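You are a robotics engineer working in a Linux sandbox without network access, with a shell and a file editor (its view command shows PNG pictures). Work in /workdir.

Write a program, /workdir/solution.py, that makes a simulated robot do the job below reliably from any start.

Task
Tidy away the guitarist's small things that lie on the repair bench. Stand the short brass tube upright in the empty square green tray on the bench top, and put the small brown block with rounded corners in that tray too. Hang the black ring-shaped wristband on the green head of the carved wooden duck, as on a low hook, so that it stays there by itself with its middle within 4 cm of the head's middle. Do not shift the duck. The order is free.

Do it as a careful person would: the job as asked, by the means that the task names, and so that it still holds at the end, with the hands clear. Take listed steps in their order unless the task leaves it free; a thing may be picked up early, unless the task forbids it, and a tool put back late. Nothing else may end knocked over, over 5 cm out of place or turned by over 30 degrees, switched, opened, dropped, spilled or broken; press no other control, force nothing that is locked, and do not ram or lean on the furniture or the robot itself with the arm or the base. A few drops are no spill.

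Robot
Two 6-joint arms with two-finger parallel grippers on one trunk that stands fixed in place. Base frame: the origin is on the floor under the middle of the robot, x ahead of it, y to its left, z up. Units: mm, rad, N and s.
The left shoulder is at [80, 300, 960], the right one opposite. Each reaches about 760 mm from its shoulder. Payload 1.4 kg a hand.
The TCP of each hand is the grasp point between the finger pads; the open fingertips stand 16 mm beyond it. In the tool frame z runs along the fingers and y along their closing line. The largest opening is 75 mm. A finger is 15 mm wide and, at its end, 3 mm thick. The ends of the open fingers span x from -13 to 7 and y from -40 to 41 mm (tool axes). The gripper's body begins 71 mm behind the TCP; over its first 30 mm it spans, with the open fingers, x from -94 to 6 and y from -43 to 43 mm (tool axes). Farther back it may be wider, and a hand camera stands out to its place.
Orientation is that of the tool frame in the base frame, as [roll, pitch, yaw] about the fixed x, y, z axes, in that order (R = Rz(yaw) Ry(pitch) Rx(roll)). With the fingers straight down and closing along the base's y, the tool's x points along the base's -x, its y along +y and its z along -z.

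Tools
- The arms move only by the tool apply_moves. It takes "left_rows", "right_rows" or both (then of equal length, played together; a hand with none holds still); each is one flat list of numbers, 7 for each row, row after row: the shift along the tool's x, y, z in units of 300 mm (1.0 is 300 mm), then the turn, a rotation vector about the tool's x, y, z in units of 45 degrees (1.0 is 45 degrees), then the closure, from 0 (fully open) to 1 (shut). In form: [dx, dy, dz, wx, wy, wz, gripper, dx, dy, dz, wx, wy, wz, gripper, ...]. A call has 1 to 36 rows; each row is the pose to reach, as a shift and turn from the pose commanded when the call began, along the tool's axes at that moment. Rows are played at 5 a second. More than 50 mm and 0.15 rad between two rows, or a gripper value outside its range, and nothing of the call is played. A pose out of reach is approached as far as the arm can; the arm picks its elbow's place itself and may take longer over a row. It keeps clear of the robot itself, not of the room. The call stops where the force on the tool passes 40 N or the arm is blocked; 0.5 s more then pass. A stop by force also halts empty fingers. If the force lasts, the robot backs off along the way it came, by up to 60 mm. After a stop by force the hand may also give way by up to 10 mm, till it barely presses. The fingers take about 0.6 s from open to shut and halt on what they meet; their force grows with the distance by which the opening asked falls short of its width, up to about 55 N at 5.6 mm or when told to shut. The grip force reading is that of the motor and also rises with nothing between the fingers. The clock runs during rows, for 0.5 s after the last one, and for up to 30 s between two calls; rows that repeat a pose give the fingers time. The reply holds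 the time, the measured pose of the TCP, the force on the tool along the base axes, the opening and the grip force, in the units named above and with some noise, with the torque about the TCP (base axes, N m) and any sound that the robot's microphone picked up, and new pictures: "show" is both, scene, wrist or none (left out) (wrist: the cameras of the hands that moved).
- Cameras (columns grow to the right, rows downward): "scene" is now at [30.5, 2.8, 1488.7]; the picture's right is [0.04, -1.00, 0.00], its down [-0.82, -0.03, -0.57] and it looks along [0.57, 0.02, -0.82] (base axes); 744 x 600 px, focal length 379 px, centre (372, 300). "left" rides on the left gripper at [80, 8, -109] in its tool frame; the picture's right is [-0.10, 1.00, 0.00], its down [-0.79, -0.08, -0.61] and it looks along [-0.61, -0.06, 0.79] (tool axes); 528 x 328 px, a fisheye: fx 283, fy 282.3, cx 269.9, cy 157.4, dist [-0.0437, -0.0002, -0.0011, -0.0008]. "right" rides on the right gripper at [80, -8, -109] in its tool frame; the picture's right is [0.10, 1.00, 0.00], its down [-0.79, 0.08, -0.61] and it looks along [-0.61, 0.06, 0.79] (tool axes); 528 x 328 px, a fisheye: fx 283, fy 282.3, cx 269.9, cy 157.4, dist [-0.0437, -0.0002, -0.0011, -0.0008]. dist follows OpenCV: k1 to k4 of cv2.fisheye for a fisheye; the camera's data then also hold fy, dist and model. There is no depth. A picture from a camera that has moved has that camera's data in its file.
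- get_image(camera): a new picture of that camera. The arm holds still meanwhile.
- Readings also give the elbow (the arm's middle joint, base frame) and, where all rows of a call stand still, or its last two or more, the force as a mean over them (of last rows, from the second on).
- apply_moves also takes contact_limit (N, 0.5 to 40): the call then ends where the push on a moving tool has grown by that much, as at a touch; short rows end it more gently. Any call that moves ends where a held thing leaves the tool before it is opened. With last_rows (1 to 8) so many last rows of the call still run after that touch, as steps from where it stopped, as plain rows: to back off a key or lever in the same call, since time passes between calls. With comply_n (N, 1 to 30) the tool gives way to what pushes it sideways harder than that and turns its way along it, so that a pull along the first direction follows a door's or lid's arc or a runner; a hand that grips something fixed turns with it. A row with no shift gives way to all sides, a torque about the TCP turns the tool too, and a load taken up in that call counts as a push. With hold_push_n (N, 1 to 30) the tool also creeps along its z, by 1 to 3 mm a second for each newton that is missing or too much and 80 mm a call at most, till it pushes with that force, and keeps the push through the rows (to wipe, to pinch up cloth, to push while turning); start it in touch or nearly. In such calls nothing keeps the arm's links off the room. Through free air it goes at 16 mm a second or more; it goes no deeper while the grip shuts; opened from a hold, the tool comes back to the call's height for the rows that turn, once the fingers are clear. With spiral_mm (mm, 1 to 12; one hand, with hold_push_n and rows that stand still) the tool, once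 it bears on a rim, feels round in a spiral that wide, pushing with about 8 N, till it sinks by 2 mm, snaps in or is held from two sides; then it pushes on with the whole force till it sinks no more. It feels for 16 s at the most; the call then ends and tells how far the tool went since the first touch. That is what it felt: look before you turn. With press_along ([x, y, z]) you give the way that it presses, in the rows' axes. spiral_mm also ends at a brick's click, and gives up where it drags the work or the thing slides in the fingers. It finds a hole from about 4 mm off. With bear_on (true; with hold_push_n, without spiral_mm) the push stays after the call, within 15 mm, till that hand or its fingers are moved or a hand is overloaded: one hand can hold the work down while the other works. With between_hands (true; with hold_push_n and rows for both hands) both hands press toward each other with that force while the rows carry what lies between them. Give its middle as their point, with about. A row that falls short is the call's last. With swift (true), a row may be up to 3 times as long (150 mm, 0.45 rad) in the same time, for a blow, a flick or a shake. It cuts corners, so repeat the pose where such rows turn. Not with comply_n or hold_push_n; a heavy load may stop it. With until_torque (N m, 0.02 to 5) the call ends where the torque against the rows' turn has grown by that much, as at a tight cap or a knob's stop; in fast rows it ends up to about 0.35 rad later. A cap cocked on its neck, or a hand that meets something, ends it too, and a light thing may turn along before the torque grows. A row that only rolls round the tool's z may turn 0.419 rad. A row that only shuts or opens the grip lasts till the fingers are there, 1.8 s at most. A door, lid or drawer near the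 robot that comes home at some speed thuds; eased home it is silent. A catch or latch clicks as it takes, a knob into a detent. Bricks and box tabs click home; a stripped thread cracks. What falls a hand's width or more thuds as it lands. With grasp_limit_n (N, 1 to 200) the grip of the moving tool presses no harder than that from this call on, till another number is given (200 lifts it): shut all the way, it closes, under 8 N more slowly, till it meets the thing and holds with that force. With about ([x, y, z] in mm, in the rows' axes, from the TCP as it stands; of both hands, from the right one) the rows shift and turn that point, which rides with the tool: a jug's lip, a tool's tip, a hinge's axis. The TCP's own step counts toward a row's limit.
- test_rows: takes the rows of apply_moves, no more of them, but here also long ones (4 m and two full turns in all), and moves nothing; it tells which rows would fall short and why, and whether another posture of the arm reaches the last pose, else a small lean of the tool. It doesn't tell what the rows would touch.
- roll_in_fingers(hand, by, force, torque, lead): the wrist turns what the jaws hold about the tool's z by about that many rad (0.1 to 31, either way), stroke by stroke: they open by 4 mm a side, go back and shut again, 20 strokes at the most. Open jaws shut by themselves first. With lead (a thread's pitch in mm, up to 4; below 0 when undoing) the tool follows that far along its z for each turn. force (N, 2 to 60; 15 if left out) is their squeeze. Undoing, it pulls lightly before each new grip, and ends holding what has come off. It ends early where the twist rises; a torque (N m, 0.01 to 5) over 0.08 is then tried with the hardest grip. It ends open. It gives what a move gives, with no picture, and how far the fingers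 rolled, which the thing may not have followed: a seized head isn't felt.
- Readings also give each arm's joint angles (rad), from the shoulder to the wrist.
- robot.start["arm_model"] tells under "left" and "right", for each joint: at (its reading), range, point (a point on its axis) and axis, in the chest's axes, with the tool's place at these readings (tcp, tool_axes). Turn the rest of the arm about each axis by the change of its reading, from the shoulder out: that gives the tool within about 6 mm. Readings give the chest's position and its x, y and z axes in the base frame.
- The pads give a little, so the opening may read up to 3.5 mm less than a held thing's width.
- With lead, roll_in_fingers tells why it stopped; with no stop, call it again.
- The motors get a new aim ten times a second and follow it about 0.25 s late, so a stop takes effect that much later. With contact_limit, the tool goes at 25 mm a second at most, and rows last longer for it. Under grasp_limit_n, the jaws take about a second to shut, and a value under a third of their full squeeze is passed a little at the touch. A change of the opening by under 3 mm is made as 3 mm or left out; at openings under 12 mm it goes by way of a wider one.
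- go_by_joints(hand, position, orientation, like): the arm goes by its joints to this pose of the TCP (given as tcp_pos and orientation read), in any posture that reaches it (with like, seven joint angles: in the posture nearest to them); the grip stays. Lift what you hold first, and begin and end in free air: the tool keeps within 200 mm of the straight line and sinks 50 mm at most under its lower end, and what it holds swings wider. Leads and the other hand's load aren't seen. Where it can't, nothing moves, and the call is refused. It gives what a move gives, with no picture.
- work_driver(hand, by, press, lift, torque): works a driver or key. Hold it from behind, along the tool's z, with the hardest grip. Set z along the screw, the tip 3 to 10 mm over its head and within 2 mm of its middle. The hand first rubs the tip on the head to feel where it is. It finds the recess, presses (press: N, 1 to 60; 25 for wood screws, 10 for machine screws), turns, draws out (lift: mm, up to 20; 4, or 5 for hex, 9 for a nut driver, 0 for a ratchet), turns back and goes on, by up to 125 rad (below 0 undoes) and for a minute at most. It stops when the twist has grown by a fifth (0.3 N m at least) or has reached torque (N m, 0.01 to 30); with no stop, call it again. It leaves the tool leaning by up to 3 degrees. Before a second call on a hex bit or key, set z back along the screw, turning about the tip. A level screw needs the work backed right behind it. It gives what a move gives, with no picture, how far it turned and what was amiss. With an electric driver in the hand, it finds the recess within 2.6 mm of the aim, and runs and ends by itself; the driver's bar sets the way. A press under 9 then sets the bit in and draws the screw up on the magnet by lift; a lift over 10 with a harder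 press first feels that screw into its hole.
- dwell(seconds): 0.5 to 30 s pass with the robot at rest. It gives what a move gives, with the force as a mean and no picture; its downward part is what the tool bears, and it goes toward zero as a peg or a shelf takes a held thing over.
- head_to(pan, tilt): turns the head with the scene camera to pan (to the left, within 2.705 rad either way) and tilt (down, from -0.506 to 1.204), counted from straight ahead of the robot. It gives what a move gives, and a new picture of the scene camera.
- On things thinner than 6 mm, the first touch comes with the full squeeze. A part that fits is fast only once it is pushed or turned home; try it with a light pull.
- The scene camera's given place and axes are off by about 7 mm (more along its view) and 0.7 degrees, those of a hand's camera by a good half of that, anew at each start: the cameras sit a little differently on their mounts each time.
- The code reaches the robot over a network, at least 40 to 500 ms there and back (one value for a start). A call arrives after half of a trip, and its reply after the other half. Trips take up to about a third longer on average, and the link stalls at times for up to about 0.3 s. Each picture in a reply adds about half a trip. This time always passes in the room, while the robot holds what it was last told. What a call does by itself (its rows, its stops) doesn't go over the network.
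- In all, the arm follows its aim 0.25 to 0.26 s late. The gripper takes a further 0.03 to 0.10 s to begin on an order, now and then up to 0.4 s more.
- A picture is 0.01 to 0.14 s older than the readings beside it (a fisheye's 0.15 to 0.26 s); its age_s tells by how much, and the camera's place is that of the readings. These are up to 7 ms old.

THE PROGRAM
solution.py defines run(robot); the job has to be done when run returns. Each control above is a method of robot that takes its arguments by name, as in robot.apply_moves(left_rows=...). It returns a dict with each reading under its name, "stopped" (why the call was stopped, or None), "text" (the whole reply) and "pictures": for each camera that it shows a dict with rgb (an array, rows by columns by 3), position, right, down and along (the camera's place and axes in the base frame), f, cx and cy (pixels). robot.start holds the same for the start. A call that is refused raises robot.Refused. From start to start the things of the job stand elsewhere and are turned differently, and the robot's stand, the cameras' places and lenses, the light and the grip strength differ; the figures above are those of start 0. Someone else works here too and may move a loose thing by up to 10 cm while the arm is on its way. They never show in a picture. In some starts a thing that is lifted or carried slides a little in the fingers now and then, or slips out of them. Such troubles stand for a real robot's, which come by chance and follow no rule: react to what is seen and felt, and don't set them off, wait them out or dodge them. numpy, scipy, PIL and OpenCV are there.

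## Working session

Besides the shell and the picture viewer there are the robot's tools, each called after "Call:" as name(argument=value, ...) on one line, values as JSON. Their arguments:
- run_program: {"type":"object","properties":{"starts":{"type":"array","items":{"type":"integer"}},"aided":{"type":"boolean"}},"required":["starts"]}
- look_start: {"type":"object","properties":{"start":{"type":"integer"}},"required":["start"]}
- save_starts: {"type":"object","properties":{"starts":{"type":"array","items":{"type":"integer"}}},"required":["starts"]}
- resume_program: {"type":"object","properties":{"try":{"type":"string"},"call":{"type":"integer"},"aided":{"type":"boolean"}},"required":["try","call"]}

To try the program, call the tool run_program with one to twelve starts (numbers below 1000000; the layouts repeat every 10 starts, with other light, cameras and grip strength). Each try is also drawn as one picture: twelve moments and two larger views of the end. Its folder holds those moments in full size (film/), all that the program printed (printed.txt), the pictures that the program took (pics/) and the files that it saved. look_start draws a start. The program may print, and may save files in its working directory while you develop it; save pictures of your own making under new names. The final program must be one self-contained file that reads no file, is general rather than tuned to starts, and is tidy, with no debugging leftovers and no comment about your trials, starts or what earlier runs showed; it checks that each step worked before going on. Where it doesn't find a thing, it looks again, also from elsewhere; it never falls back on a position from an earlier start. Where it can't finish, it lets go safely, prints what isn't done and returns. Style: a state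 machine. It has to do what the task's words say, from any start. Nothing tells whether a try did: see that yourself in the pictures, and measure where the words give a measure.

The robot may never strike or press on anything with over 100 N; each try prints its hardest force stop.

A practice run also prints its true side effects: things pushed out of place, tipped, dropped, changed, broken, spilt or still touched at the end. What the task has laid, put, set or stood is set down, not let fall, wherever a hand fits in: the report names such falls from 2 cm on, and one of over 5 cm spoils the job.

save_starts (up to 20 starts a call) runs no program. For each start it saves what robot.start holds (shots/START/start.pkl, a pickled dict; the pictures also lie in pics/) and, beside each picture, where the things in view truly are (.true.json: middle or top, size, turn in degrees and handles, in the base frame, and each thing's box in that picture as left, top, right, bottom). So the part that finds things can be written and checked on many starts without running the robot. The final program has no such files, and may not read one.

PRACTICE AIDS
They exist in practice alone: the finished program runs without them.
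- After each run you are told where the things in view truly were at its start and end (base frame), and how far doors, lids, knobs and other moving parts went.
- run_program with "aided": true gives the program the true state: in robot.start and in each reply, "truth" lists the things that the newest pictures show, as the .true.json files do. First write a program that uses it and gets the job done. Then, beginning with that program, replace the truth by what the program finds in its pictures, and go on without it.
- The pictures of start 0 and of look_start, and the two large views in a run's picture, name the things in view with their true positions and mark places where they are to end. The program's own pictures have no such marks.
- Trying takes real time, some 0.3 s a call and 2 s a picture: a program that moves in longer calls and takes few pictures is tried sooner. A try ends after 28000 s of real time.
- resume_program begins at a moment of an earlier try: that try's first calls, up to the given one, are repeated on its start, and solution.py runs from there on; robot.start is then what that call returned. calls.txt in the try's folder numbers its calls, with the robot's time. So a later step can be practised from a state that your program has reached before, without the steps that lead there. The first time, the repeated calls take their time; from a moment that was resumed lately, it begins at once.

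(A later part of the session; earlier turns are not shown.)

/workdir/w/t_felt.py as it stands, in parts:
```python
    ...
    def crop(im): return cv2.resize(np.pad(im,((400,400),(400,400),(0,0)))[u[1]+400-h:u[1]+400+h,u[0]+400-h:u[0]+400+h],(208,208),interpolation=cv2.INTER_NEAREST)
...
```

View /workdir/runs/041_start100/film.png

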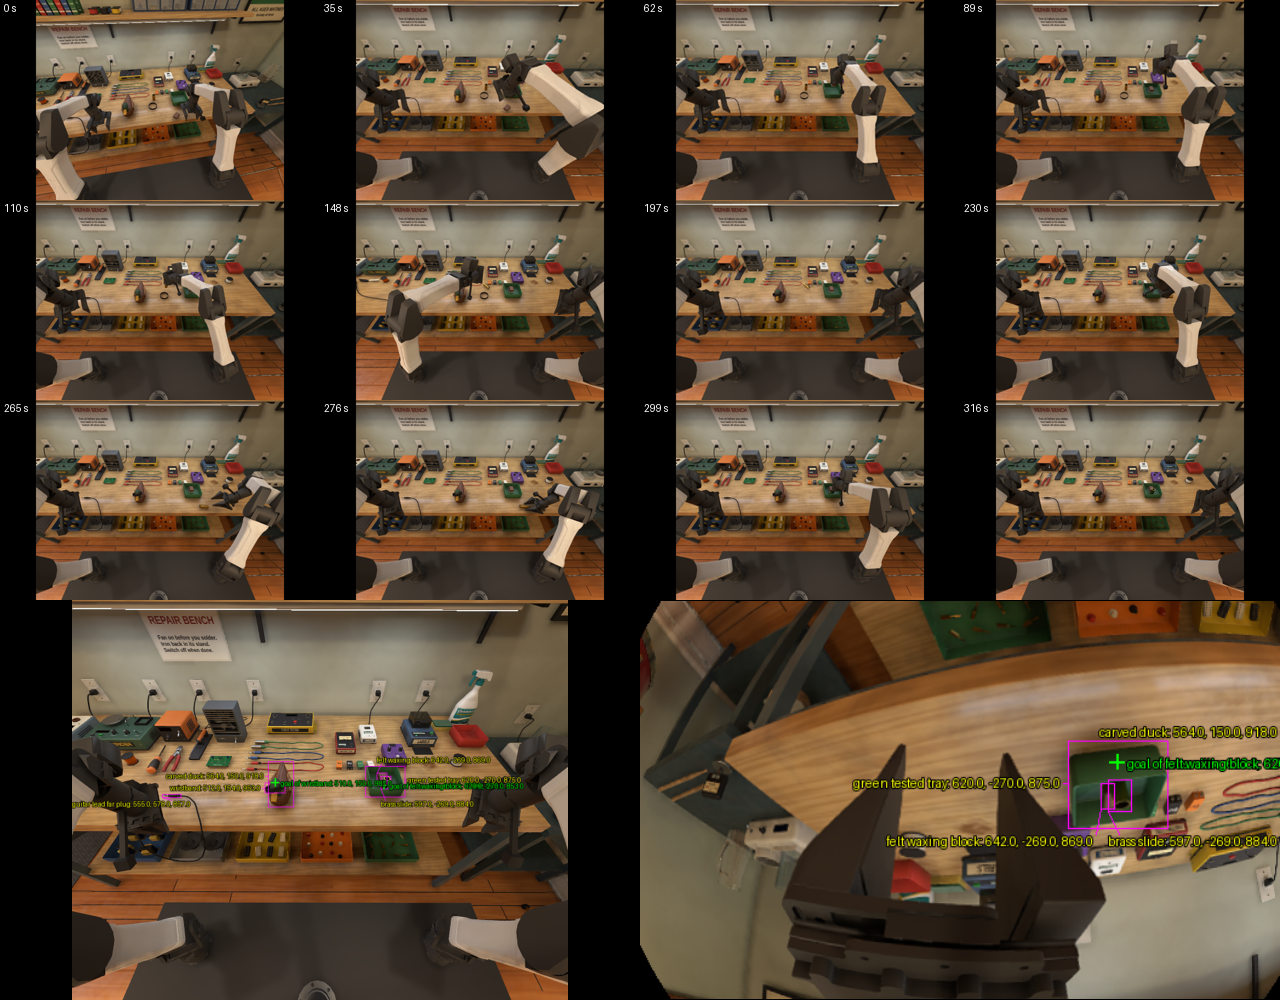

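Call:
run_program(starts=[107,108,109,110,111,112,113,114,115,116,117,118])

```text
start 107: the program ran to its end; ended at 186 s after 102 calls; force stops 0; side effects: none; picture: runs/042_start107/film.png
truly, at the start (base frame, mm): brass slide middle [453.0, -25.0, 880.0], turned 147.0 degrees; green tested tray top [570.0, -220.0, 853.0], turned 0.0 degrees; felt waxing block middle [419.0, -160.0, 865.0], turned -20.0 degrees; wristband middle [530.0, 10.0, 857.0], turned 0.0 degrees; carved duck middle [513.0, 200.0, 918.0], turned 0.0 degrees; green tested tray middle [570.0, -220.0, 875.0], turned 0.0 degrees; red instrument lead plug middle [660.0, 348.0, 857.0], turned 0.0 degrees; fuzz pedal foot button middle [698.0, -300.0, 897.0], slid to -0.0 (shut 0.0, open 3.0); red instrument lead far plug middle [700.0, 338.0, 857.0], turned 0.0 degrees; red instrument lead middle [680.0, 174.0, 854.0]; rechargeable battery middle [684.0, -186.0, 859.0], turned 99.0 degrees; rechargeable battery middle [684.0, -138.0, 859.0], turned 94.0 degrees; blue instrument lead plug middle [735.0, 348.0, 857.0], turned 0.0 degrees; guitar lead far plug middle [505.0, 628.0, 857.0], turned -1.0 degrees; fuzz pedal middle [740.0, -300.0, 870.0], turned -90.0 degrees; fuzz pedal level knob middle [752.0, -326.0, 899.0], turned to 135.0 degrees (shut 0.0, open 270.0)
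truly, at the end (base frame, mm): brass slide middle [538.0, -221.0, 884.0], turned 106.0 degrees; green tested tray top [570.0, -220.0, 853.0], turned 0.0 degrees; felt waxing block middle [586.0, -218.0, 869.0], turned -6.0 degrees; wristband middle [462.0, 201.0, 953.0], turned 12.0 degrees; carved duck middle [513.0, 201.0, 918.0], turned -2.0 degrees; guitar lead far plug middle [505.0, 628.0, 857.0], turned -1.0 degrees; green tested tray middle [570.0, -220.0, 875.0], turned 0.0 degrees; red instrument lead plug middle [660.0, 348.0, 857.0], turned 0.0 degrees; red instrument lead far plug middle [700.0, 338.0, 857.0], turned 0.0 degrees; fuzz pedal foot button middle [698.0, -300.0, 897.0], slid to -0.0 (shut 0.0, open 3.0)
truly, parts that move: fuzz pedal foot button slides from 0 (shut) to 3 (open) mm: -0 at the start, -0 to -0 on the way, -0 at the end; fuzz pedal level knob turns from 0 (shut) to 270 (open) degrees: 135 at the start, 135 to 135 on the way, 135 at the end; fuzz pedal fuzz knob turns from 0 (shut) to 270 (open) degrees: 135 at the start, 135 to 135 on the way, 135 at the end; battery tester test button slides from 0 (shut) to 3 (open) mm: -0 at the start, -0 to -0 on the way, -0 at the end
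Done.

start 108: the program ran to its end; ended at 233 s after 102 calls; force stops 0; side effects: none; picture: runs/042_start108/film.png
truly, at the start (base frame, mm): brass slide middle [514.0, 6.0, 880.0], turned 28.0 degrees; green tested tray top [620.0, -170.0, 853.0], turned 0.0 degrees; felt waxing block middle [483.0, 84.0, 865.0], turned 7.0 degrees; wristband middle [580.0, 60.0, 857.0], turned 0.0 degrees; carved duck middle [563.0, 250.0, 918.0], turned 0.0 degrees; green tested tray middle [620.0, -170.0, 875.0], turned 0.0 degrees; fuzz pedal foot button middle [748.0, -250.0, 897.0], slid to -0.0 (shut 0.0, open 3.0); rechargeable battery middle [734.0, -136.0, 859.0], turned 99.0 degrees; fuzz pedal middle [790.0, -250.0, 870.0], turned -90.0 degrees; rechargeable battery middle [734.0, -88.0, 859.0], turned 94.0 degrees; fuzz pedal level knob middle [802.0, -276.0, 899.0], turned to 135.0 degrees (shut 0.0, open 270.0); fuzz pedal fuzz knob middle [802.0, -224.0, 899.0], turned to 135.0 degrees (shut 0.0, open 270.0); red instrument lead plug middle [710.0, 398.0, 857.0], turned 0.0 degrees; nine volt battery middle [734.0, -40.0, 859.0], turned 89.0 degrees; red instrument lead middle [730.0, 224.0, 854.0]; label roll middle [760.0, -540.0, 868.0], turned 0.0 degrees
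truly, at the end (base frame, mm): brass slide middle [590.0, -167.0, 884.0], turned -19.0 degrees; felt waxing block middle [639.0, -169.0, 869.0], turned -2.0 degrees; wristband middle [512.0, 247.0, 953.0], turned 8.0 degrees; carved duck middle [563.0, 250.0, 918.0], turned 0.0 degrees; green tested tray middle [621.0, -168.0, 875.0], turned 0.0 degrees
truly, parts that move: fuzz pedal foot button slides from 0 (shut) to 3 (open) mm: -0 at the start, -0 to -0 on the way, -0 at the end; fuzz pedal level knob turns from 0 (shut) to 270 (open) degrees: 135 at the start, 135 to 135 on the way, 135 at the end; fuzz pedal fuzz knob turns from 0 (shut) to 270 (open) degrees: 135 at the start, 135 to 135 on the way, 135 at the end; battery tester test button slides from 0 (shut) to 3 (open) mm: -0 at the start, -0 to -0 on the way, -0 at the end
Done.

start 109: the program ran to its end; ended at 210 s after 103 calls; force stops 0; side effects: none; picture: runs/042_start109/film.png
truly, at the start (base frame, mm): brass slide middle [516.0, -40.0, 880.0], turned 178.0 degrees; green tested tray top [620.0, -220.0, 853.0], turned 0.0 degrees; felt waxing block middle [458.0, -152.0, 865.0], turned 175.0 degrees; wristband middle [580.0, 10.0, 857.0], turned 0.0 degrees; carved duck middle [563.0, 200.0, 918.0], turned 0.0 degrees; green tested tray middle [620.0, -220.0, 875.0], turned 0.0 degrees; red instrument lead plug middle [710.0, 348.0, 857.0], turned 0.0 degrees; fuzz pedal foot button middle [748.0, -300.0, 897.0], slid to -0.0 (shut 0.0, open 3.0); rechargeable battery middle [734.0, -186.0, 859.0], turned 99.0 degrees; red instrument lead middle [730.0, 174.0, 854.0]; red instrument lead far plug middle [750.0, 338.0, 857.0], turned 0.0 degrees;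 guitar lead far plug middle [555.0, 628.0, 857.0], turned -1.0 degrees; rechargeable battery middle [734.0, -138.0, 859.0], turned 94.0 degrees; fuzz pedal middle [790.0, -300.0, 870.0], turned -90.0 degrees; blue instrument lead plug middle [785.0, 348.0, 857.0], turned 0.0 degrees; nine volt battery middle [734.0, -90.0, 859.0], turned 89.0 degrees
truly, at the end (base frame, mm): brass slide middle [586.0, -220.0, 884.0], turned 138.0 degrees; green tested tray top [620.0, -220.0, 853.0], turned 0.0 degrees; felt waxing block middle [636.0, -220.0, 869.0], turned 173.0 degrees; wristband middle [513.0, 204.0, 953.0], turned 16.0 degrees; carved duck middle [563.0, 200.0, 918.0], turned 0.0 degrees; guitar lead far plug middle [555.0, 628.0, 857.0], turned -1.0 degrees; green tested tray middle [620.0, -220.0, 875.0], turned 0.0 degrees
truly, parts that move: fuzz pedal foot button slides from 0 (shut) to 3 (open) mm: -0 at the start, -0 to -0 on the way, -0 at the end; fuzz pedal fuzz knob turns from 0 (shut) to 270 (open) degrees: 135 at the start, 135 to 135 on the way, 135 at the end; fuzz pedal level knob turns from 0 (shut) to 270 (open) degrees: 135 at the start, 135 to 135 on the way, 135 at the end; battery tester test button slides from 0 (shut) to 3 (open) mm: -0 at the start, -0 to -0 on the way, -0 at the end
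Done.

start 110: the program ran to its end; ended at 219 s after 103 calls; force stops 0; side effects: none; picture: runs/042_start110/film.png
truly, at the start (base frame, mm): brass slide middle [654.0, -57.0, 880.0], turned -162.0 degrees; green tested tray top [620.0, -270.0, 853.0], turned 0.0 degrees; felt waxing block middle [452.0, -204.0, 865.0], turned 136.0 degrees; wristband middle [580.0, -40.0, 857.0], turned 0.0 degrees; carved duck middle [563.0, 150.0, 918.0], turned 0.0 degrees; green tested tray middle [620.0, -270.0, 875.0], turned 0.0 degrees; red instrument lead plug middle [710.0, 298.0, 857.0], turned 0.0 degrees; guitar lead far plug middle [555.0, 578.0, 857.0], turned -1.0 degrees; rechargeable battery middle [734.0, -236.0, 859.0], turned 99.0 degrees; fuzz pedal foot button middle [748.0, -350.0, 897.0], slid to -0.0 (shut 0.0, open 3.0); rechargeable battery middle [734.0, -188.0, 859.0], turned 94.0 degrees; red instrument lead far plug middle [750.0, 288.0, 857.0], turned 0.0 degrees; nine volt battery middle [734.0, -140.0, 859.0], turned 89.0 degrees; red instrument lead middle [730.0, 124.0, 854.0]; blue instrument lead plug middle [785.0, 298.0, 857.0], turned 0.0 degrees; fuzz pedal middle [790.0, -350.0, 870.0], turned -90.0 degrees
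truly, at the end (base frame, mm): brass slide middle [599.0, -246.0, 884.0], turned 164.0 degrees; green tested tray top [621.0, -269.0, 853.0], turned 0.0 degrees; felt waxing block middle [641.0, -270.0, 869.0], turned -179.0 degrees; wristband middle [512.0, 155.0, 954.0], turned 20.0 degrees; carved duck middle [563.0, 150.0, 918.0], turned 0.0 degrees; guitar lead far plug middle [555.0, 578.0, 857.0], turned -1.0 degrees; green tested tray middle [621.0, -269.0, 875.0], turned 0.0 degrees
truly, parts that move: fuzz pedal foot button slides from 0 (shut) to 3 (open) mm: -0 at the start, -0 to -0 on the way, -0 at the end; fuzz pedal fuzz knob turns from 0 (shut) to 270 (open) degrees: 135 at the start, 135 to 135 on the way, 135 at the end; fuzz pedal level knob turns from 0 (shut) to 270 (open) degrees: 135 at the start, 135 to 135 on the way, 135 at the end; battery tester test button slides from 0 (shut) to 3 (open) mm: -0 at the start, -0 to -0 on the way, -0 at the end
Done.

start 111: the program ran to its end; ended at 213 s after 115 calls; force stops 0; side effects: none; picture: runs/042_start111/film.png
truly, at the start (base frame, mm): brass slide middle [516.0, -38.0, 880.0], turned -106.0 degrees; green tested tray top [620.0, -220.0, 853.0], turned 0.0 degrees; felt waxing block middle [625.0, -93.0, 865.0], turned -22.0 degrees; wristband middle [580.0, 10.0, 857.0], turned 0.0 degrees; carved duck middle [563.0, 200.0, 918.0], turned 0.0 degrees; green tested tray middle [620.0, -220.0, 875.0], turned 0.0 degrees; red instrument lead plug middle [710.0, 348.0, 857.0], turned 0.0 degrees; fuzz pedal foot button middle [748.0, -300.0, 897.0], slid to -0.0 (shut 0.0, open 3.0); rechargeable battery middle [734.0, -186.0, 859.0], turned 99.0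 degrees; red instrument lead far plug middle [750.0, 338.0, 857.0], turned 0.0 degrees; red instrument lead middle [730.0, 174.0, 854.0]; guitar lead far plug middle [555.0, 628.0, 857.0], turned -1.0 degrees; rechargeable battery middle [734.0, -138.0, 859.0], turned 94.0 degrees; fuzz pedal middle [790.0, -300.0, 870.0], turned -90.0 degrees; blue instrument lead plug middle [785.0, 348.0, 857.0], turned 0.0 degrees; nine volt battery middle [734.0, -90.0, 859.0], turned 89.0 degrees
truly, at the end (base frame, mm): brass slide middle [653.0, -197.0, 884.0], turned -150.0 degrees; green tested tray top [620.0, -220.0, 853.0], turned 0.0 degrees; felt waxing block middle [607.0, -220.0, 869.0], turned 7.0 degrees; wristband middle [512.0, 205.0, 953.0], turned 18.0 degrees; carved duck middle [563.0, 200.0, 918.0], turned 0.0 degrees; guitar lead far plug middle [555.0, 628.0, 857.0], turned -1.0 degrees; green tested tray middle [620.0, -220.0, 875.0], turned 0.0 degrees
truly, parts that move: fuzz pedal foot button slides from 0 (shut) to 3 (open) mm: -0 at the start, -0 to -0 on the way, -0 at the end; battery tester test button slides from 0 (shut) to 3 (open) mm: -0 at the start, -0 to -0 on the way, -0 at the end; fuzz pedal fuzz knob turns from 0 (shut) to 270 (open) degrees: 135 at the start, 135 to 135 on the way, 135 at the end; fuzz pedal level knob turns from 0 (shut) to 270 (open) degrees: 135 at the start, 135 to 135 on the way, 135 at the end
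approach: the block is not where it was
Done.

start 112: the program ran to its end; ended at 189 s after 106 calls; force stops 0; side effects: none; picture: runs/042_start112/film.png
truly, at the start (base frame, mm): brass slide middle [654.0, -26.0, 880.0], turned -165.0 degrees; green tested tray top [620.0, -220.0, 853.0], turned 0.0 degrees; felt waxing block middle [444.0, -71.0, 865.0], turned 57.0 degrees; wristband middle [580.0, 10.0, 857.0], turned 0.0 degrees; carved duck middle [563.0, 200.0, 918.0], turned 0.0 degrees; green tested tray middle [620.0, -220.0, 875.0], turned 0.0 degrees; red instrument lead plug middle [710.0, 348.0, 857.0], turned 0.0 degrees; fuzz pedal foot button middle [748.0, -300.0, 897.0], slid to -0.0 (shut 0.0, open 3.0); red instrument lead far plug middle [750.0, 338.0, 857.0], turned 0.0 degrees; red instrument lead middle [730.0, 174.0, 854.0]; rechargeable battery middle [734.0, -186.0, 859.0], turned 99.0 degrees; guitar lead far plug middle [555.0, 628.0, 857.0], turned -1.0 degrees; rechargeable battery middle [734.0, -138.0, 859.0], turned 94.0 degrees; blue instrument lead plug middle [785.0, 348.0, 857.0], turned 0.0 degrees; fuzz pedal middle [790.0, -300.0, 870.0], turned -90.0 degrees; nine volt battery middle [734.0, -90.0, 859.0], turned 89.0 degrees
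truly, at the end (base frame, mm): brass slide middle [657.0, -242.0, 884.0], turned 163.0 degrees; green tested tray top [620.0, -220.0, 853.0], turned 0.0 degrees; felt waxing block middle [636.0, -202.0, 869.0], turned 40.0 degrees; wristband middle [513.0, 203.0, 953.0], turned 22.0 degrees; carved duck middle [563.0, 200.0, 918.0], turned 0.0 degrees; guitar lead far plug middle [555.0, 628.0, 857.0], turned -1.0 degrees; green tested tray middle [620.0, -220.0, 875.0], turned 0.0 degrees
truly, parts that move: fuzz pedal foot button slides from 0 (shut) to 3 (open) mm: -0 at the start, -0 to -0 on the way, -0 at the end; fuzz pedal fuzz knob turns from 0 (shut) to 270 (open) degrees: 135 at the start, 135 to 135 on the way, 135 at the end; battery tester test button slides from 0 (shut) to 3 (open) mm: -0 at the start, -0 to -0 on the way, -0 at the end; fuzz pedal level knob turns from 0 (shut) to 270 (open) degrees: 135 at the start, 135 to 135 on the way, 135 at the end
Done.

start 113: the program ran to its end; ended at 197 s after 105 calls; force stops 0; side effects: none; picture: runs/042_start113/film.png
truly, at the start (base frame, mm): brass slide middle [645.0, -65.0, 880.0], turned -163.0 degrees; green tested tray top [620.0, -170.0, 853.0], turned 0.0 degrees; felt waxing block middle [447.0, -112.0, 865.0], turned -3.0 degrees; wristband middle [580.0, 60.0, 857.0], turned 0.0 degrees; carved duck middle [563.0, 250.0, 918.0], turned 0.0 degrees; green tested tray middle [620.0, -170.0, 875.0], turned 0.0 degrees; fuzz pedal foot button middle [748.0, -250.0, 897.0], slid to -0.0 (shut 0.0, open 3.0); rechargeable battery middle [734.0, -136.0, 859.0], turned 99.0 degrees; fuzz pedal middle [790.0, -250.0, 870.0], turned -90.0 degrees; rechargeable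 battery middle [734.0, -88.0, 859.0], turned 94.0 degrees; fuzz pedal level knob middle [802.0, -276.0, 899.0], turned to 135.0 degrees (shut 0.0, open 270.0); fuzz pedal fuzz knob middle [802.0, -224.0, 899.0], turned to 135.0 degrees (shut 0.0, open 270.0); red instrument lead plug middle [710.0, 398.0, 857.0], turned 0.0 degrees; nine volt battery middle [734.0, -40.0, 859.0], turned 89.0 degrees; red instrument lead middle [730.0, 224.0, 854.0]; label roll middle [760.0, -540.0, 868.0], turned 0.0 degrees
truly, at the end (base frame, mm): brass slide middle [598.0, -191.0, 884.0], turned -152.0 degrees; green tested tray top [620.0, -170.0, 853.0], turned 0.0 degrees; felt waxing block middle [640.0, -153.0, 869.0], turned 42.0 degrees; wristband middle [512.0, 249.0, 953.0], turned 10.0 degrees; carved duck middle [563.0, 250.0, 918.0], turned 0.0 degrees; green tested tray middle [620.0, -170.0, 875.0], turned 0.0 degrees
truly, parts that move: fuzz pedal foot button slides from 0 (shut) to 3 (open) mm: -0 at the start, -0 to -0 on the way, -0 at the end; fuzz pedal level knob turns from 0 (shut) to 270 (open) degrees: 135 at the start, 135 to 135 on the way, 135 at the end; fuzz pedal fuzz knob turns from 0 (shut) to 270 (open) degrees: 135 at the start, 135 to 135 on the way, 135 at the end; battery tester test button slides from 0 (shut) to 3 (open) mm: -0 at the start, -0 to -0 on the way, -0 at the end
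Done.

start 114: the program ran to its end; ended at 204 s after 110 calls; force stops 0; side effects: none; picture: runs/042_start114/film.png
truly, at the start (base frame, mm): brass slide middle [572.0, -66.0, 880.0], turned -59.0 degrees; green tested tray top [620.0, -220.0, 853.0], turned 0.0 degrees; felt waxing block middle [454.0, -107.0, 865.0], turned -77.0 degrees; wristband middle [580.0, 10.0, 857.0], turned 0.0 degrees; carved duck middle [563.0, 200.0, 918.0], turned 0.0 degrees; green tested tray middle [620.0, -220.0, 875.0], turned 0.0 degrees; red instrument lead plug middle [710.0, 348.0, 857.0], turned 0.0 degrees; fuzz pedal foot button middle [748.0, -300.0, 897.0], slid to -0.0 (shut 0.0, open 3.0); red instrument lead far plug middle [750.0, 338.0, 857.0], turned 0.0 degrees; rechargeable battery middle [734.0, -186.0, 859.0], turned 99.0 degrees; red instrument lead middle [730.0, 174.0, 854.0]; guitar lead far plug middle [555.0, 628.0, 857.0], turned -1.0 degrees; rechargeable battery middle [734.0, -138.0, 859.0], turned 94.0 degrees; blue instrument lead plug middle [785.0, 348.0, 857.0], turned 0.0 degrees; fuzz pedal middle [790.0, -300.0, 870.0], turned -90.0 degrees; nine volt battery middle [734.0, -90.0, 859.0], turned 89.0 degrees
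truly, at the end (base frame, mm): brass slide middle [598.0, -220.0, 884.0], turned -90.0 degrees; green tested tray top [620.0, -220.0, 853.0], turned 0.0 degrees; felt waxing block middle [654.0, -217.0, 869.0], turned -95.0 degrees; wristband middle [512.0, 202.0, 954.0], turned 17.0 degrees; carved duck middle [563.0, 200.0, 918.0], turned 0.0 degrees; guitar lead far plug middle [555.0, 628.0, 857.0], turned -1.0 degrees; green tested tray middle [620.0, -220.0, 875.0], turned 0.0 degrees; red instrument lead plug middle [710.0, 348.0, 857.0], turned 0.0 degrees
truly, parts that move: fuzz pedal foot button slides from 0 (shut) to 3 (open) mm: -0 at the start, -0 to -0 on the way, -0 at the end; fuzz pedal fuzz knob turns from 0 (shut) to 270 (open) degrees: 135 at the start, 135 to 135 on the way, 135 at the end; battery tester test button slides from 0 (shut) to 3 (open) mm: -0 at the start, -0 to -0 on the way, -0 at the end; fuzz pedal level knob turns from 0 (shut) to 270 (open) degrees: 135 at the start, 135 to 135 on the way, 135 at the end
Done.

start 115: the program ran to its end; ended at 184 s after 98 calls; force stops 0; side effects: none; picture: runs/042_start115/film.png
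truly, at the start (base frame, mm): brass slide middle [459.0, -4.0, 880.0], turned 153.0 degrees; green tested tray top [570.0, -220.0, 853.0], turned 0.0 degrees; felt waxing block middle [426.0, -170.0, 865.0], turned -98.0 degrees; wristband middle [530.0, 10.0, 857.0], turned 0.0 degrees; carved duck middle [513.0, 200.0, 918.0], turned 0.0 degrees; green tested tray middle [570.0, -220.0, 875.0], turned 0.0 degrees; red instrument lead plug middle [660.0, 348.0, 857.0], turned 0.0 degrees; fuzz pedal foot button middle [698.0, -300.0, 897.0], slid to -0.0 (shut 0.0, open 3.0); red instrument lead far plug middle [700.0, 338.0, 857.0], turned 0.0 degrees; rechargeable battery middle [684.0, -186.0, 859.0], turned 99.0 degrees; red instrument lead middle [680.0, 174.0, 854.0]; rechargeable battery middle [684.0, -138.0, 859.0], turned 94.0 degrees; blue instrument lead plug middle [735.0, 348.0, 857.0], turned 0.0 degrees; fuzz pedal middle [740.0, -300.0, 870.0], turned -90.0 degrees; guitar lead far plug middle [505.0, 628.0, 857.0], turned -1.0 degrees; fuzz pedal level knob middle [752.0, -326.0, 899.0], turned to 135.0 degrees (shut 0.0, open 270.0)
truly, at the end (base frame, mm): brass slide middle [540.0, -196.0, 884.0], turned 110.0 degrees; felt waxing block middle [585.0, -220.0, 869.0], turned 174.0 degrees; wristband middle [462.0, 201.0, 953.0], turned 17.0 degrees; carved duck middle [513.0, 201.0, 918.0], turned -1.0 degrees; green tested tray middle [570.0, -220.0, 875.0], turned 0.0 degrees; red instrument lead plug middle [660.0, 348.0, 857.0], turned 0.0 degrees; fuzz pedal foot button middle [698.0, -300.0, 897.0], slid to -0.0 (shut 0.0, open 3.0); red instrument lead far plug middle [700.0, 338.0, 857.0], turned 0.0 degrees
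truly, parts that move: fuzz pedal foot button slides from 0 (shut) to 3 (open) mm: -0 at the start, -0 to -0 on the way, -0 at the end; fuzz pedal level knob turns from 0 (shut) to 270 (open) degrees: 135 at the start, 135 to 135 on the way, 135 at the end; fuzz pedal fuzz knob turns from 0 (shut) to 270 (open) degrees: 135 at the start, 135 to 135 on the way, 135 at the end; battery tester test button slides from 0 (shut) to 3 (open) mm: -0 at the start, -0 to -0 on the way, -0 at the end
Done.

start 116: the program ran to its end; ended at 192 s after 104 calls; force stops 0; side effects: none; picture: runs/042_start116/film.png
truly, at the start (base frame, mm): brass slide middle [547.0, -71.0, 880.0], turned -101.0 degrees; green tested tray top [620.0, -220.0, 853.0], turned 0.0 degrees; felt waxing block middle [476.0, -33.0, 865.0], turned -37.0 degrees; wristband middle [580.0, 10.0, 857.0], turned 0.0 degrees; carved duck middle [563.0, 200.0, 918.0], turned 0.0 degrees; green tested tray middle [620.0, -220.0, 875.0], turned 0.0 degrees; red instrument lead plug middle [710.0, 348.0, 857.0], turned 0.0 degrees; fuzz pedal foot button middle [748.0, -300.0, 897.0], slid to -0.0 (shut 0.0, open 3.0); red instrument lead far plug middle [750.0, 338.0, 857.0], turned 0.0 degrees; red instrument lead middle [730.0, 174.0, 854.0]; rechargeable battery middle [734.0, -186.0, 859.0], turned 99.0 degrees; guitar lead far plug middle [555.0, 628.0, 857.0], turned -1.0 degrees; rechargeable battery middle [734.0, -138.0, 859.0], turned 94.0 degrees; blue instrument lead plug middle [785.0, 348.0, 857.0], turned 0.0 degrees; fuzz pedal middle [790.0, -300.0, 870.0], turned -90.0 degrees; nine volt battery middle [734.0, -90.0, 859.0], turned 89.0 degrees
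truly, at the end (base frame, mm): brass slide middle [599.0, -242.0, 884.0], turned -119.0 degrees; green tested tray top [620.0, -220.0, 853.0], turned 0.0 degrees; felt waxing block middle [632.0, -202.0, 869.0], turned -64.0 degrees; wristband middle [511.0, 200.0, 952.0], turned 41.0 degrees; carved duck middle [562.0, 200.0, 918.0], turned 1.0 degrees; guitar lead far plug middle [555.0, 628.0, 857.0], turned -1.0 degrees; green tested tray middle [620.0, -220.0, 875.0], turned 0.0 degrees
truly, parts that move: fuzz pedal foot button slides from 0 (shut) to 3 (open) mm: -0 at the start, -0 to -0 on the way, -0 at the end; fuzz pedal fuzz knob turns from 0 (shut) to 270 (open) degrees: 135 at the start, 135 to 135 on the way, 135 at the end; battery tester test button slides from 0 (shut) to 3 (open) mm: -0 at the start, -0 to -0 on the way, -0 at the end; fuzz pedal level knob turns from 0 (shut) to 270 (open) degrees: 135 at the start, 135 to 135 on the way, 135 at the end
Done.

start 117: the program ran to its end; ended at 183 s after 96 calls; force stops 0; side effects: none; picture: runs/042_start117/film.png
truly, at the start (base frame, mm): brass slide middle [453.0, -25.0, 880.0], turned 147.0 degrees; green tested tray top [570.0, -220.0, 853.0], turned 0.0 degrees; felt waxing block middle [419.0, -160.0, 865.0], turned -20.0 degrees; wristband middle [530.0, 10.0, 857.0], turned 0.0 degrees; carved duck middle [513.0, 200.0, 918.0], turned 0.0 degrees; green tested tray middle [570.0, -220.0, 875.0], turned 0.0 degrees; red instrument lead plug middle [660.0, 348.0, 857.0], turned 0.0 degrees; fuzz pedal foot button middle [698.0, -300.0, 897.0], slid to -0.0 (shut 0.0, open 3.0); red instrument lead far plug middle [700.0, 338.0, 857.0], turned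 0.0 degrees; red instrument lead middle [680.0, 174.0, 854.0]; rechargeable battery middle [684.0, -186.0, 859.0], turned 99.0 degrees; rechargeable battery middle [684.0, -138.0, 859.0], turned 94.0 degrees; blue instrument lead plug middle [735.0, 348.0, 857.0], turned 0.0 degrees; fuzz pedal middle [740.0, -300.0, 870.0], turned -90.0 degrees; guitar lead far plug middle [505.0, 628.0, 857.0], turned -1.0 degrees; fuzz pedal level knob middle [752.0, -326.0, 899.0], turned to 135.0 degrees (shut 0.0, open 270.0)
truly, at the end (base frame, mm): brass slide middle [541.0, -220.0, 884.0], turned 106.0 degrees; felt waxing block middle [590.0, -218.0, 869.0], turned -6.0 degrees; wristband middle [462.0, 200.0, 953.0], turned 15.0 degrees; carved duck middle [513.0, 200.0, 918.0], turned -1.0 degrees; guitar lead far plug middle [505.0, 628.0, 857.0], turned -1.0 degrees; green tested tray middle [571.0, -220.0, 875.0], turned 0.0 degrees; red instrument lead plug middle [660.0, 348.0, 857.0], turned 0.0 degrees; fuzz pedal foot button middle [698.0, -300.0, 897.0], slid to -0.0 (shut 0.0, open 3.0); red instrument lead far plug middle [700.0, 338.0, 857.0], turned 0.0 degrees
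truly, parts that move: fuzz pedal foot button slides from 0 (shut) to 3 (open) mm: -0 at the start, -0 to -0 on the way, -0 at the end; fuzz pedal level knob turns from 0 (shut) to 270 (open) degrees: 135 at the start, 135 to 135 on the way, 135 at the end; fuzz pedal fuzz knob turns from 0 (shut) to 270 (open) degrees: 135 at the start, 135 to 135 on the way, 135 at the end; battery tester test button slides from 0 (shut) to 3 (open) mm: -0 at the start, -0 to -0 on the way, -0 at the end
Done.

start 118: the program ran to its end; ended at 199 s after 98 calls; force stops 0; side effects: none; picture: runs/042_start118/film.png
truly, at the start (base frame, mm): brass slide middle [514.0, 6.0, 880.0], turned 28.0 degrees; green tested tray top [620.0, -170.0, 853.0], turned 0.0 degrees; felt waxing block middle [483.0, 84.0, 865.0], turned 7.0 degrees; wristband middle [580.0, 60.0, 857.0], turned 0.0 degrees; carved duck middle [563.0, 250.0, 918.0], turned 0.0 degrees; green tested tray middle [620.0, -170.0, 875.0], turned 0.0 degrees; fuzz pedal foot button middle [748.0, -250.0, 897.0], slid to -0.0 (shut 0.0, open 3.0); rechargeable battery middle [734.0, -136.0, 859.0], turned 99.0 degrees; fuzz pedal middle [790.0, -250.0, 870.0], turned -90.0 degrees; rechargeable battery middle [734.0, -88.0, 859.0], turned 94.0 degrees; fuzz pedal level knob middle [802.0, -276.0, 899.0], turned to 135.0 degrees (shut 0.0, open 270.0); fuzz pedal fuzz knob middle [802.0, -224.0, 899.0], turned to 135.0 degrees (shut 0.0, open 270.0); red instrument lead plug middle [710.0, 398.0, 857.0], turned 0.0 degrees; nine volt battery middle [734.0, -40.0, 859.0], turned 89.0 degrees; red instrument lead middle [730.0, 224.0, 854.0]; label roll middle [760.0, -540.0, 868.0],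 turned 0.0 degrees
truly, at the end (base frame, mm): brass slide middle [597.0, -192.0, 884.0], turned -12.0 degrees; green tested tray top [620.0, -170.0, 853.0], turned 0.0 degrees; felt waxing block middle [639.0, -152.0, 869.0], turned 42.0 degrees; wristband middle [512.0, 248.0, 953.0], turned 10.0 degrees; carved duck middle [563.0, 250.0, 918.0], turned 0.0 degrees; green tested tray middle [620.0, -170.0, 875.0], turned 0.0 degrees
truly, parts that move: fuzz pedal foot button slides from 0 (shut) to 3 (open) mm: -0 at the start, -0 to -0 on the way, -0 at the end; fuzz pedal level knob turns from 0 (shut) to 270 (open) degrees: 135 at the start, 135 to 135 on the way, 135 at the end; fuzz pedal fuzz knob turns from 0 (shut) to 270 (open) degrees: 135 at the start, 135 to 135 on the way, 135 at the end; battery tester test button slides from 0 (shut) to 3 (open) mm: -0 at the start, -0 to -0 on the way, -0 at the end
Done.
```

```bash
cd /workdir
for d in runs/041_* runs/042_*; do cmp -s $d/solution.py solution.py || echo "differs $d"; done; cmp solution.py w/solution_v10.py && echo same
grep -nE "open\(|pickle|truth|imwrite|TODO|start [0-9]|run [0-9]" solution.py; grep -n "^import\|^from\|print(" solution.py
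python3 - <<'E'
import numpy as np
# end positions from the two reports: start, band, duck
R={95:(462,200,953,513,200),96:(513,203,954,564,200),97:(463,199,953,513,200),98:(512,248,953,563,250),99:(512,204,953,563,200),100:(512,154,953,564,150),
101:(512,203,953,564,200),102:(512,199,953,563,200),103:(512,250,953,563,250),104:(512,199,953,563,201),105:(462,202,953,513,200),106:(513,204,953,563,200),
107:(462,201,953,513,201),108:(512,247,953,563,250),109:(513,204,953,563,200),110:(512,155,954,563,150),111:(512,205,953,563,200),112:(513,203,953,563,200),
113:(512,249,953,563,250),114:(512,202,954,563,200),115:(462,201,953,513,201),116:(511,200,952,562,200),117:(462,200,953,513,200),118:(512,248,953,563,250)}
d=[np.linalg.norm([x-dx+49,y-dy,z-965]) for x,y,z,dx,dy in R.values()]; print('band to head',round(min(d),1),round(max(d),1))
from PIL import Image,ImageDraw
import glob
ds=sorted(glob.glob('runs/042_*'))+['runs/041_start100','runs/041_start101','runs/041_start95']
sheet=Image.new('RGB',(3*480,5*200))
for i,r in enumerate(ds):
    f=sorted(glob.glob(r+'/film/*.png'))[-1]; im=Image.open(f).convert('RGB'); w,h=im.size
    c=im.crop((int(.33*w),int(.36*h),int(.73*w),int(.36*h+.4*w*200/480))).resize((480,200),Image.LANCZOS)
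    ImageDraw.Draw(c).text((4,4),r.split('_')[1],fill='yellow'); sheet.paste(c,(i%3*480,i//3*200))
sheet.save('w/ends_042.png')
E
```

```text
same
6:import cv2
7:import numpy as np
8:from scipy.ndimage import maximum_filter1d
9:from scipy.spatial import ConvexHull
10:from scipy.spatial.transform import Rotation
1115:                print(f"{state.__name__}: {trouble}")
1119:        print("Not done: " + "; ".join(undone) if undone else "Done.")
band to head 11.4 13.2
```

View /workdir/w/ends_042.png

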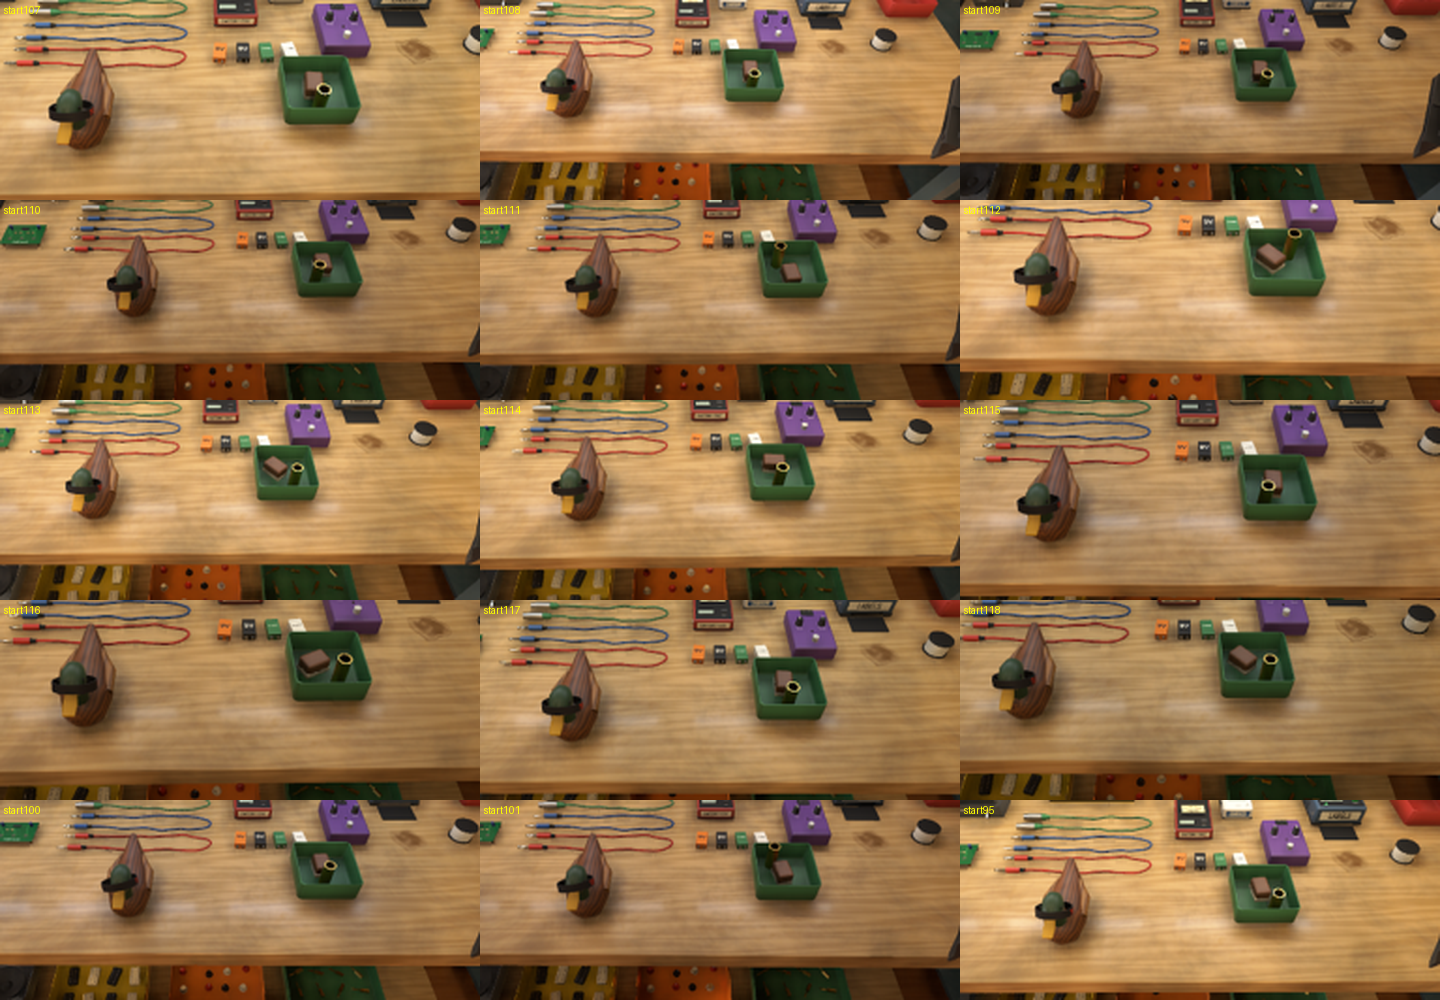

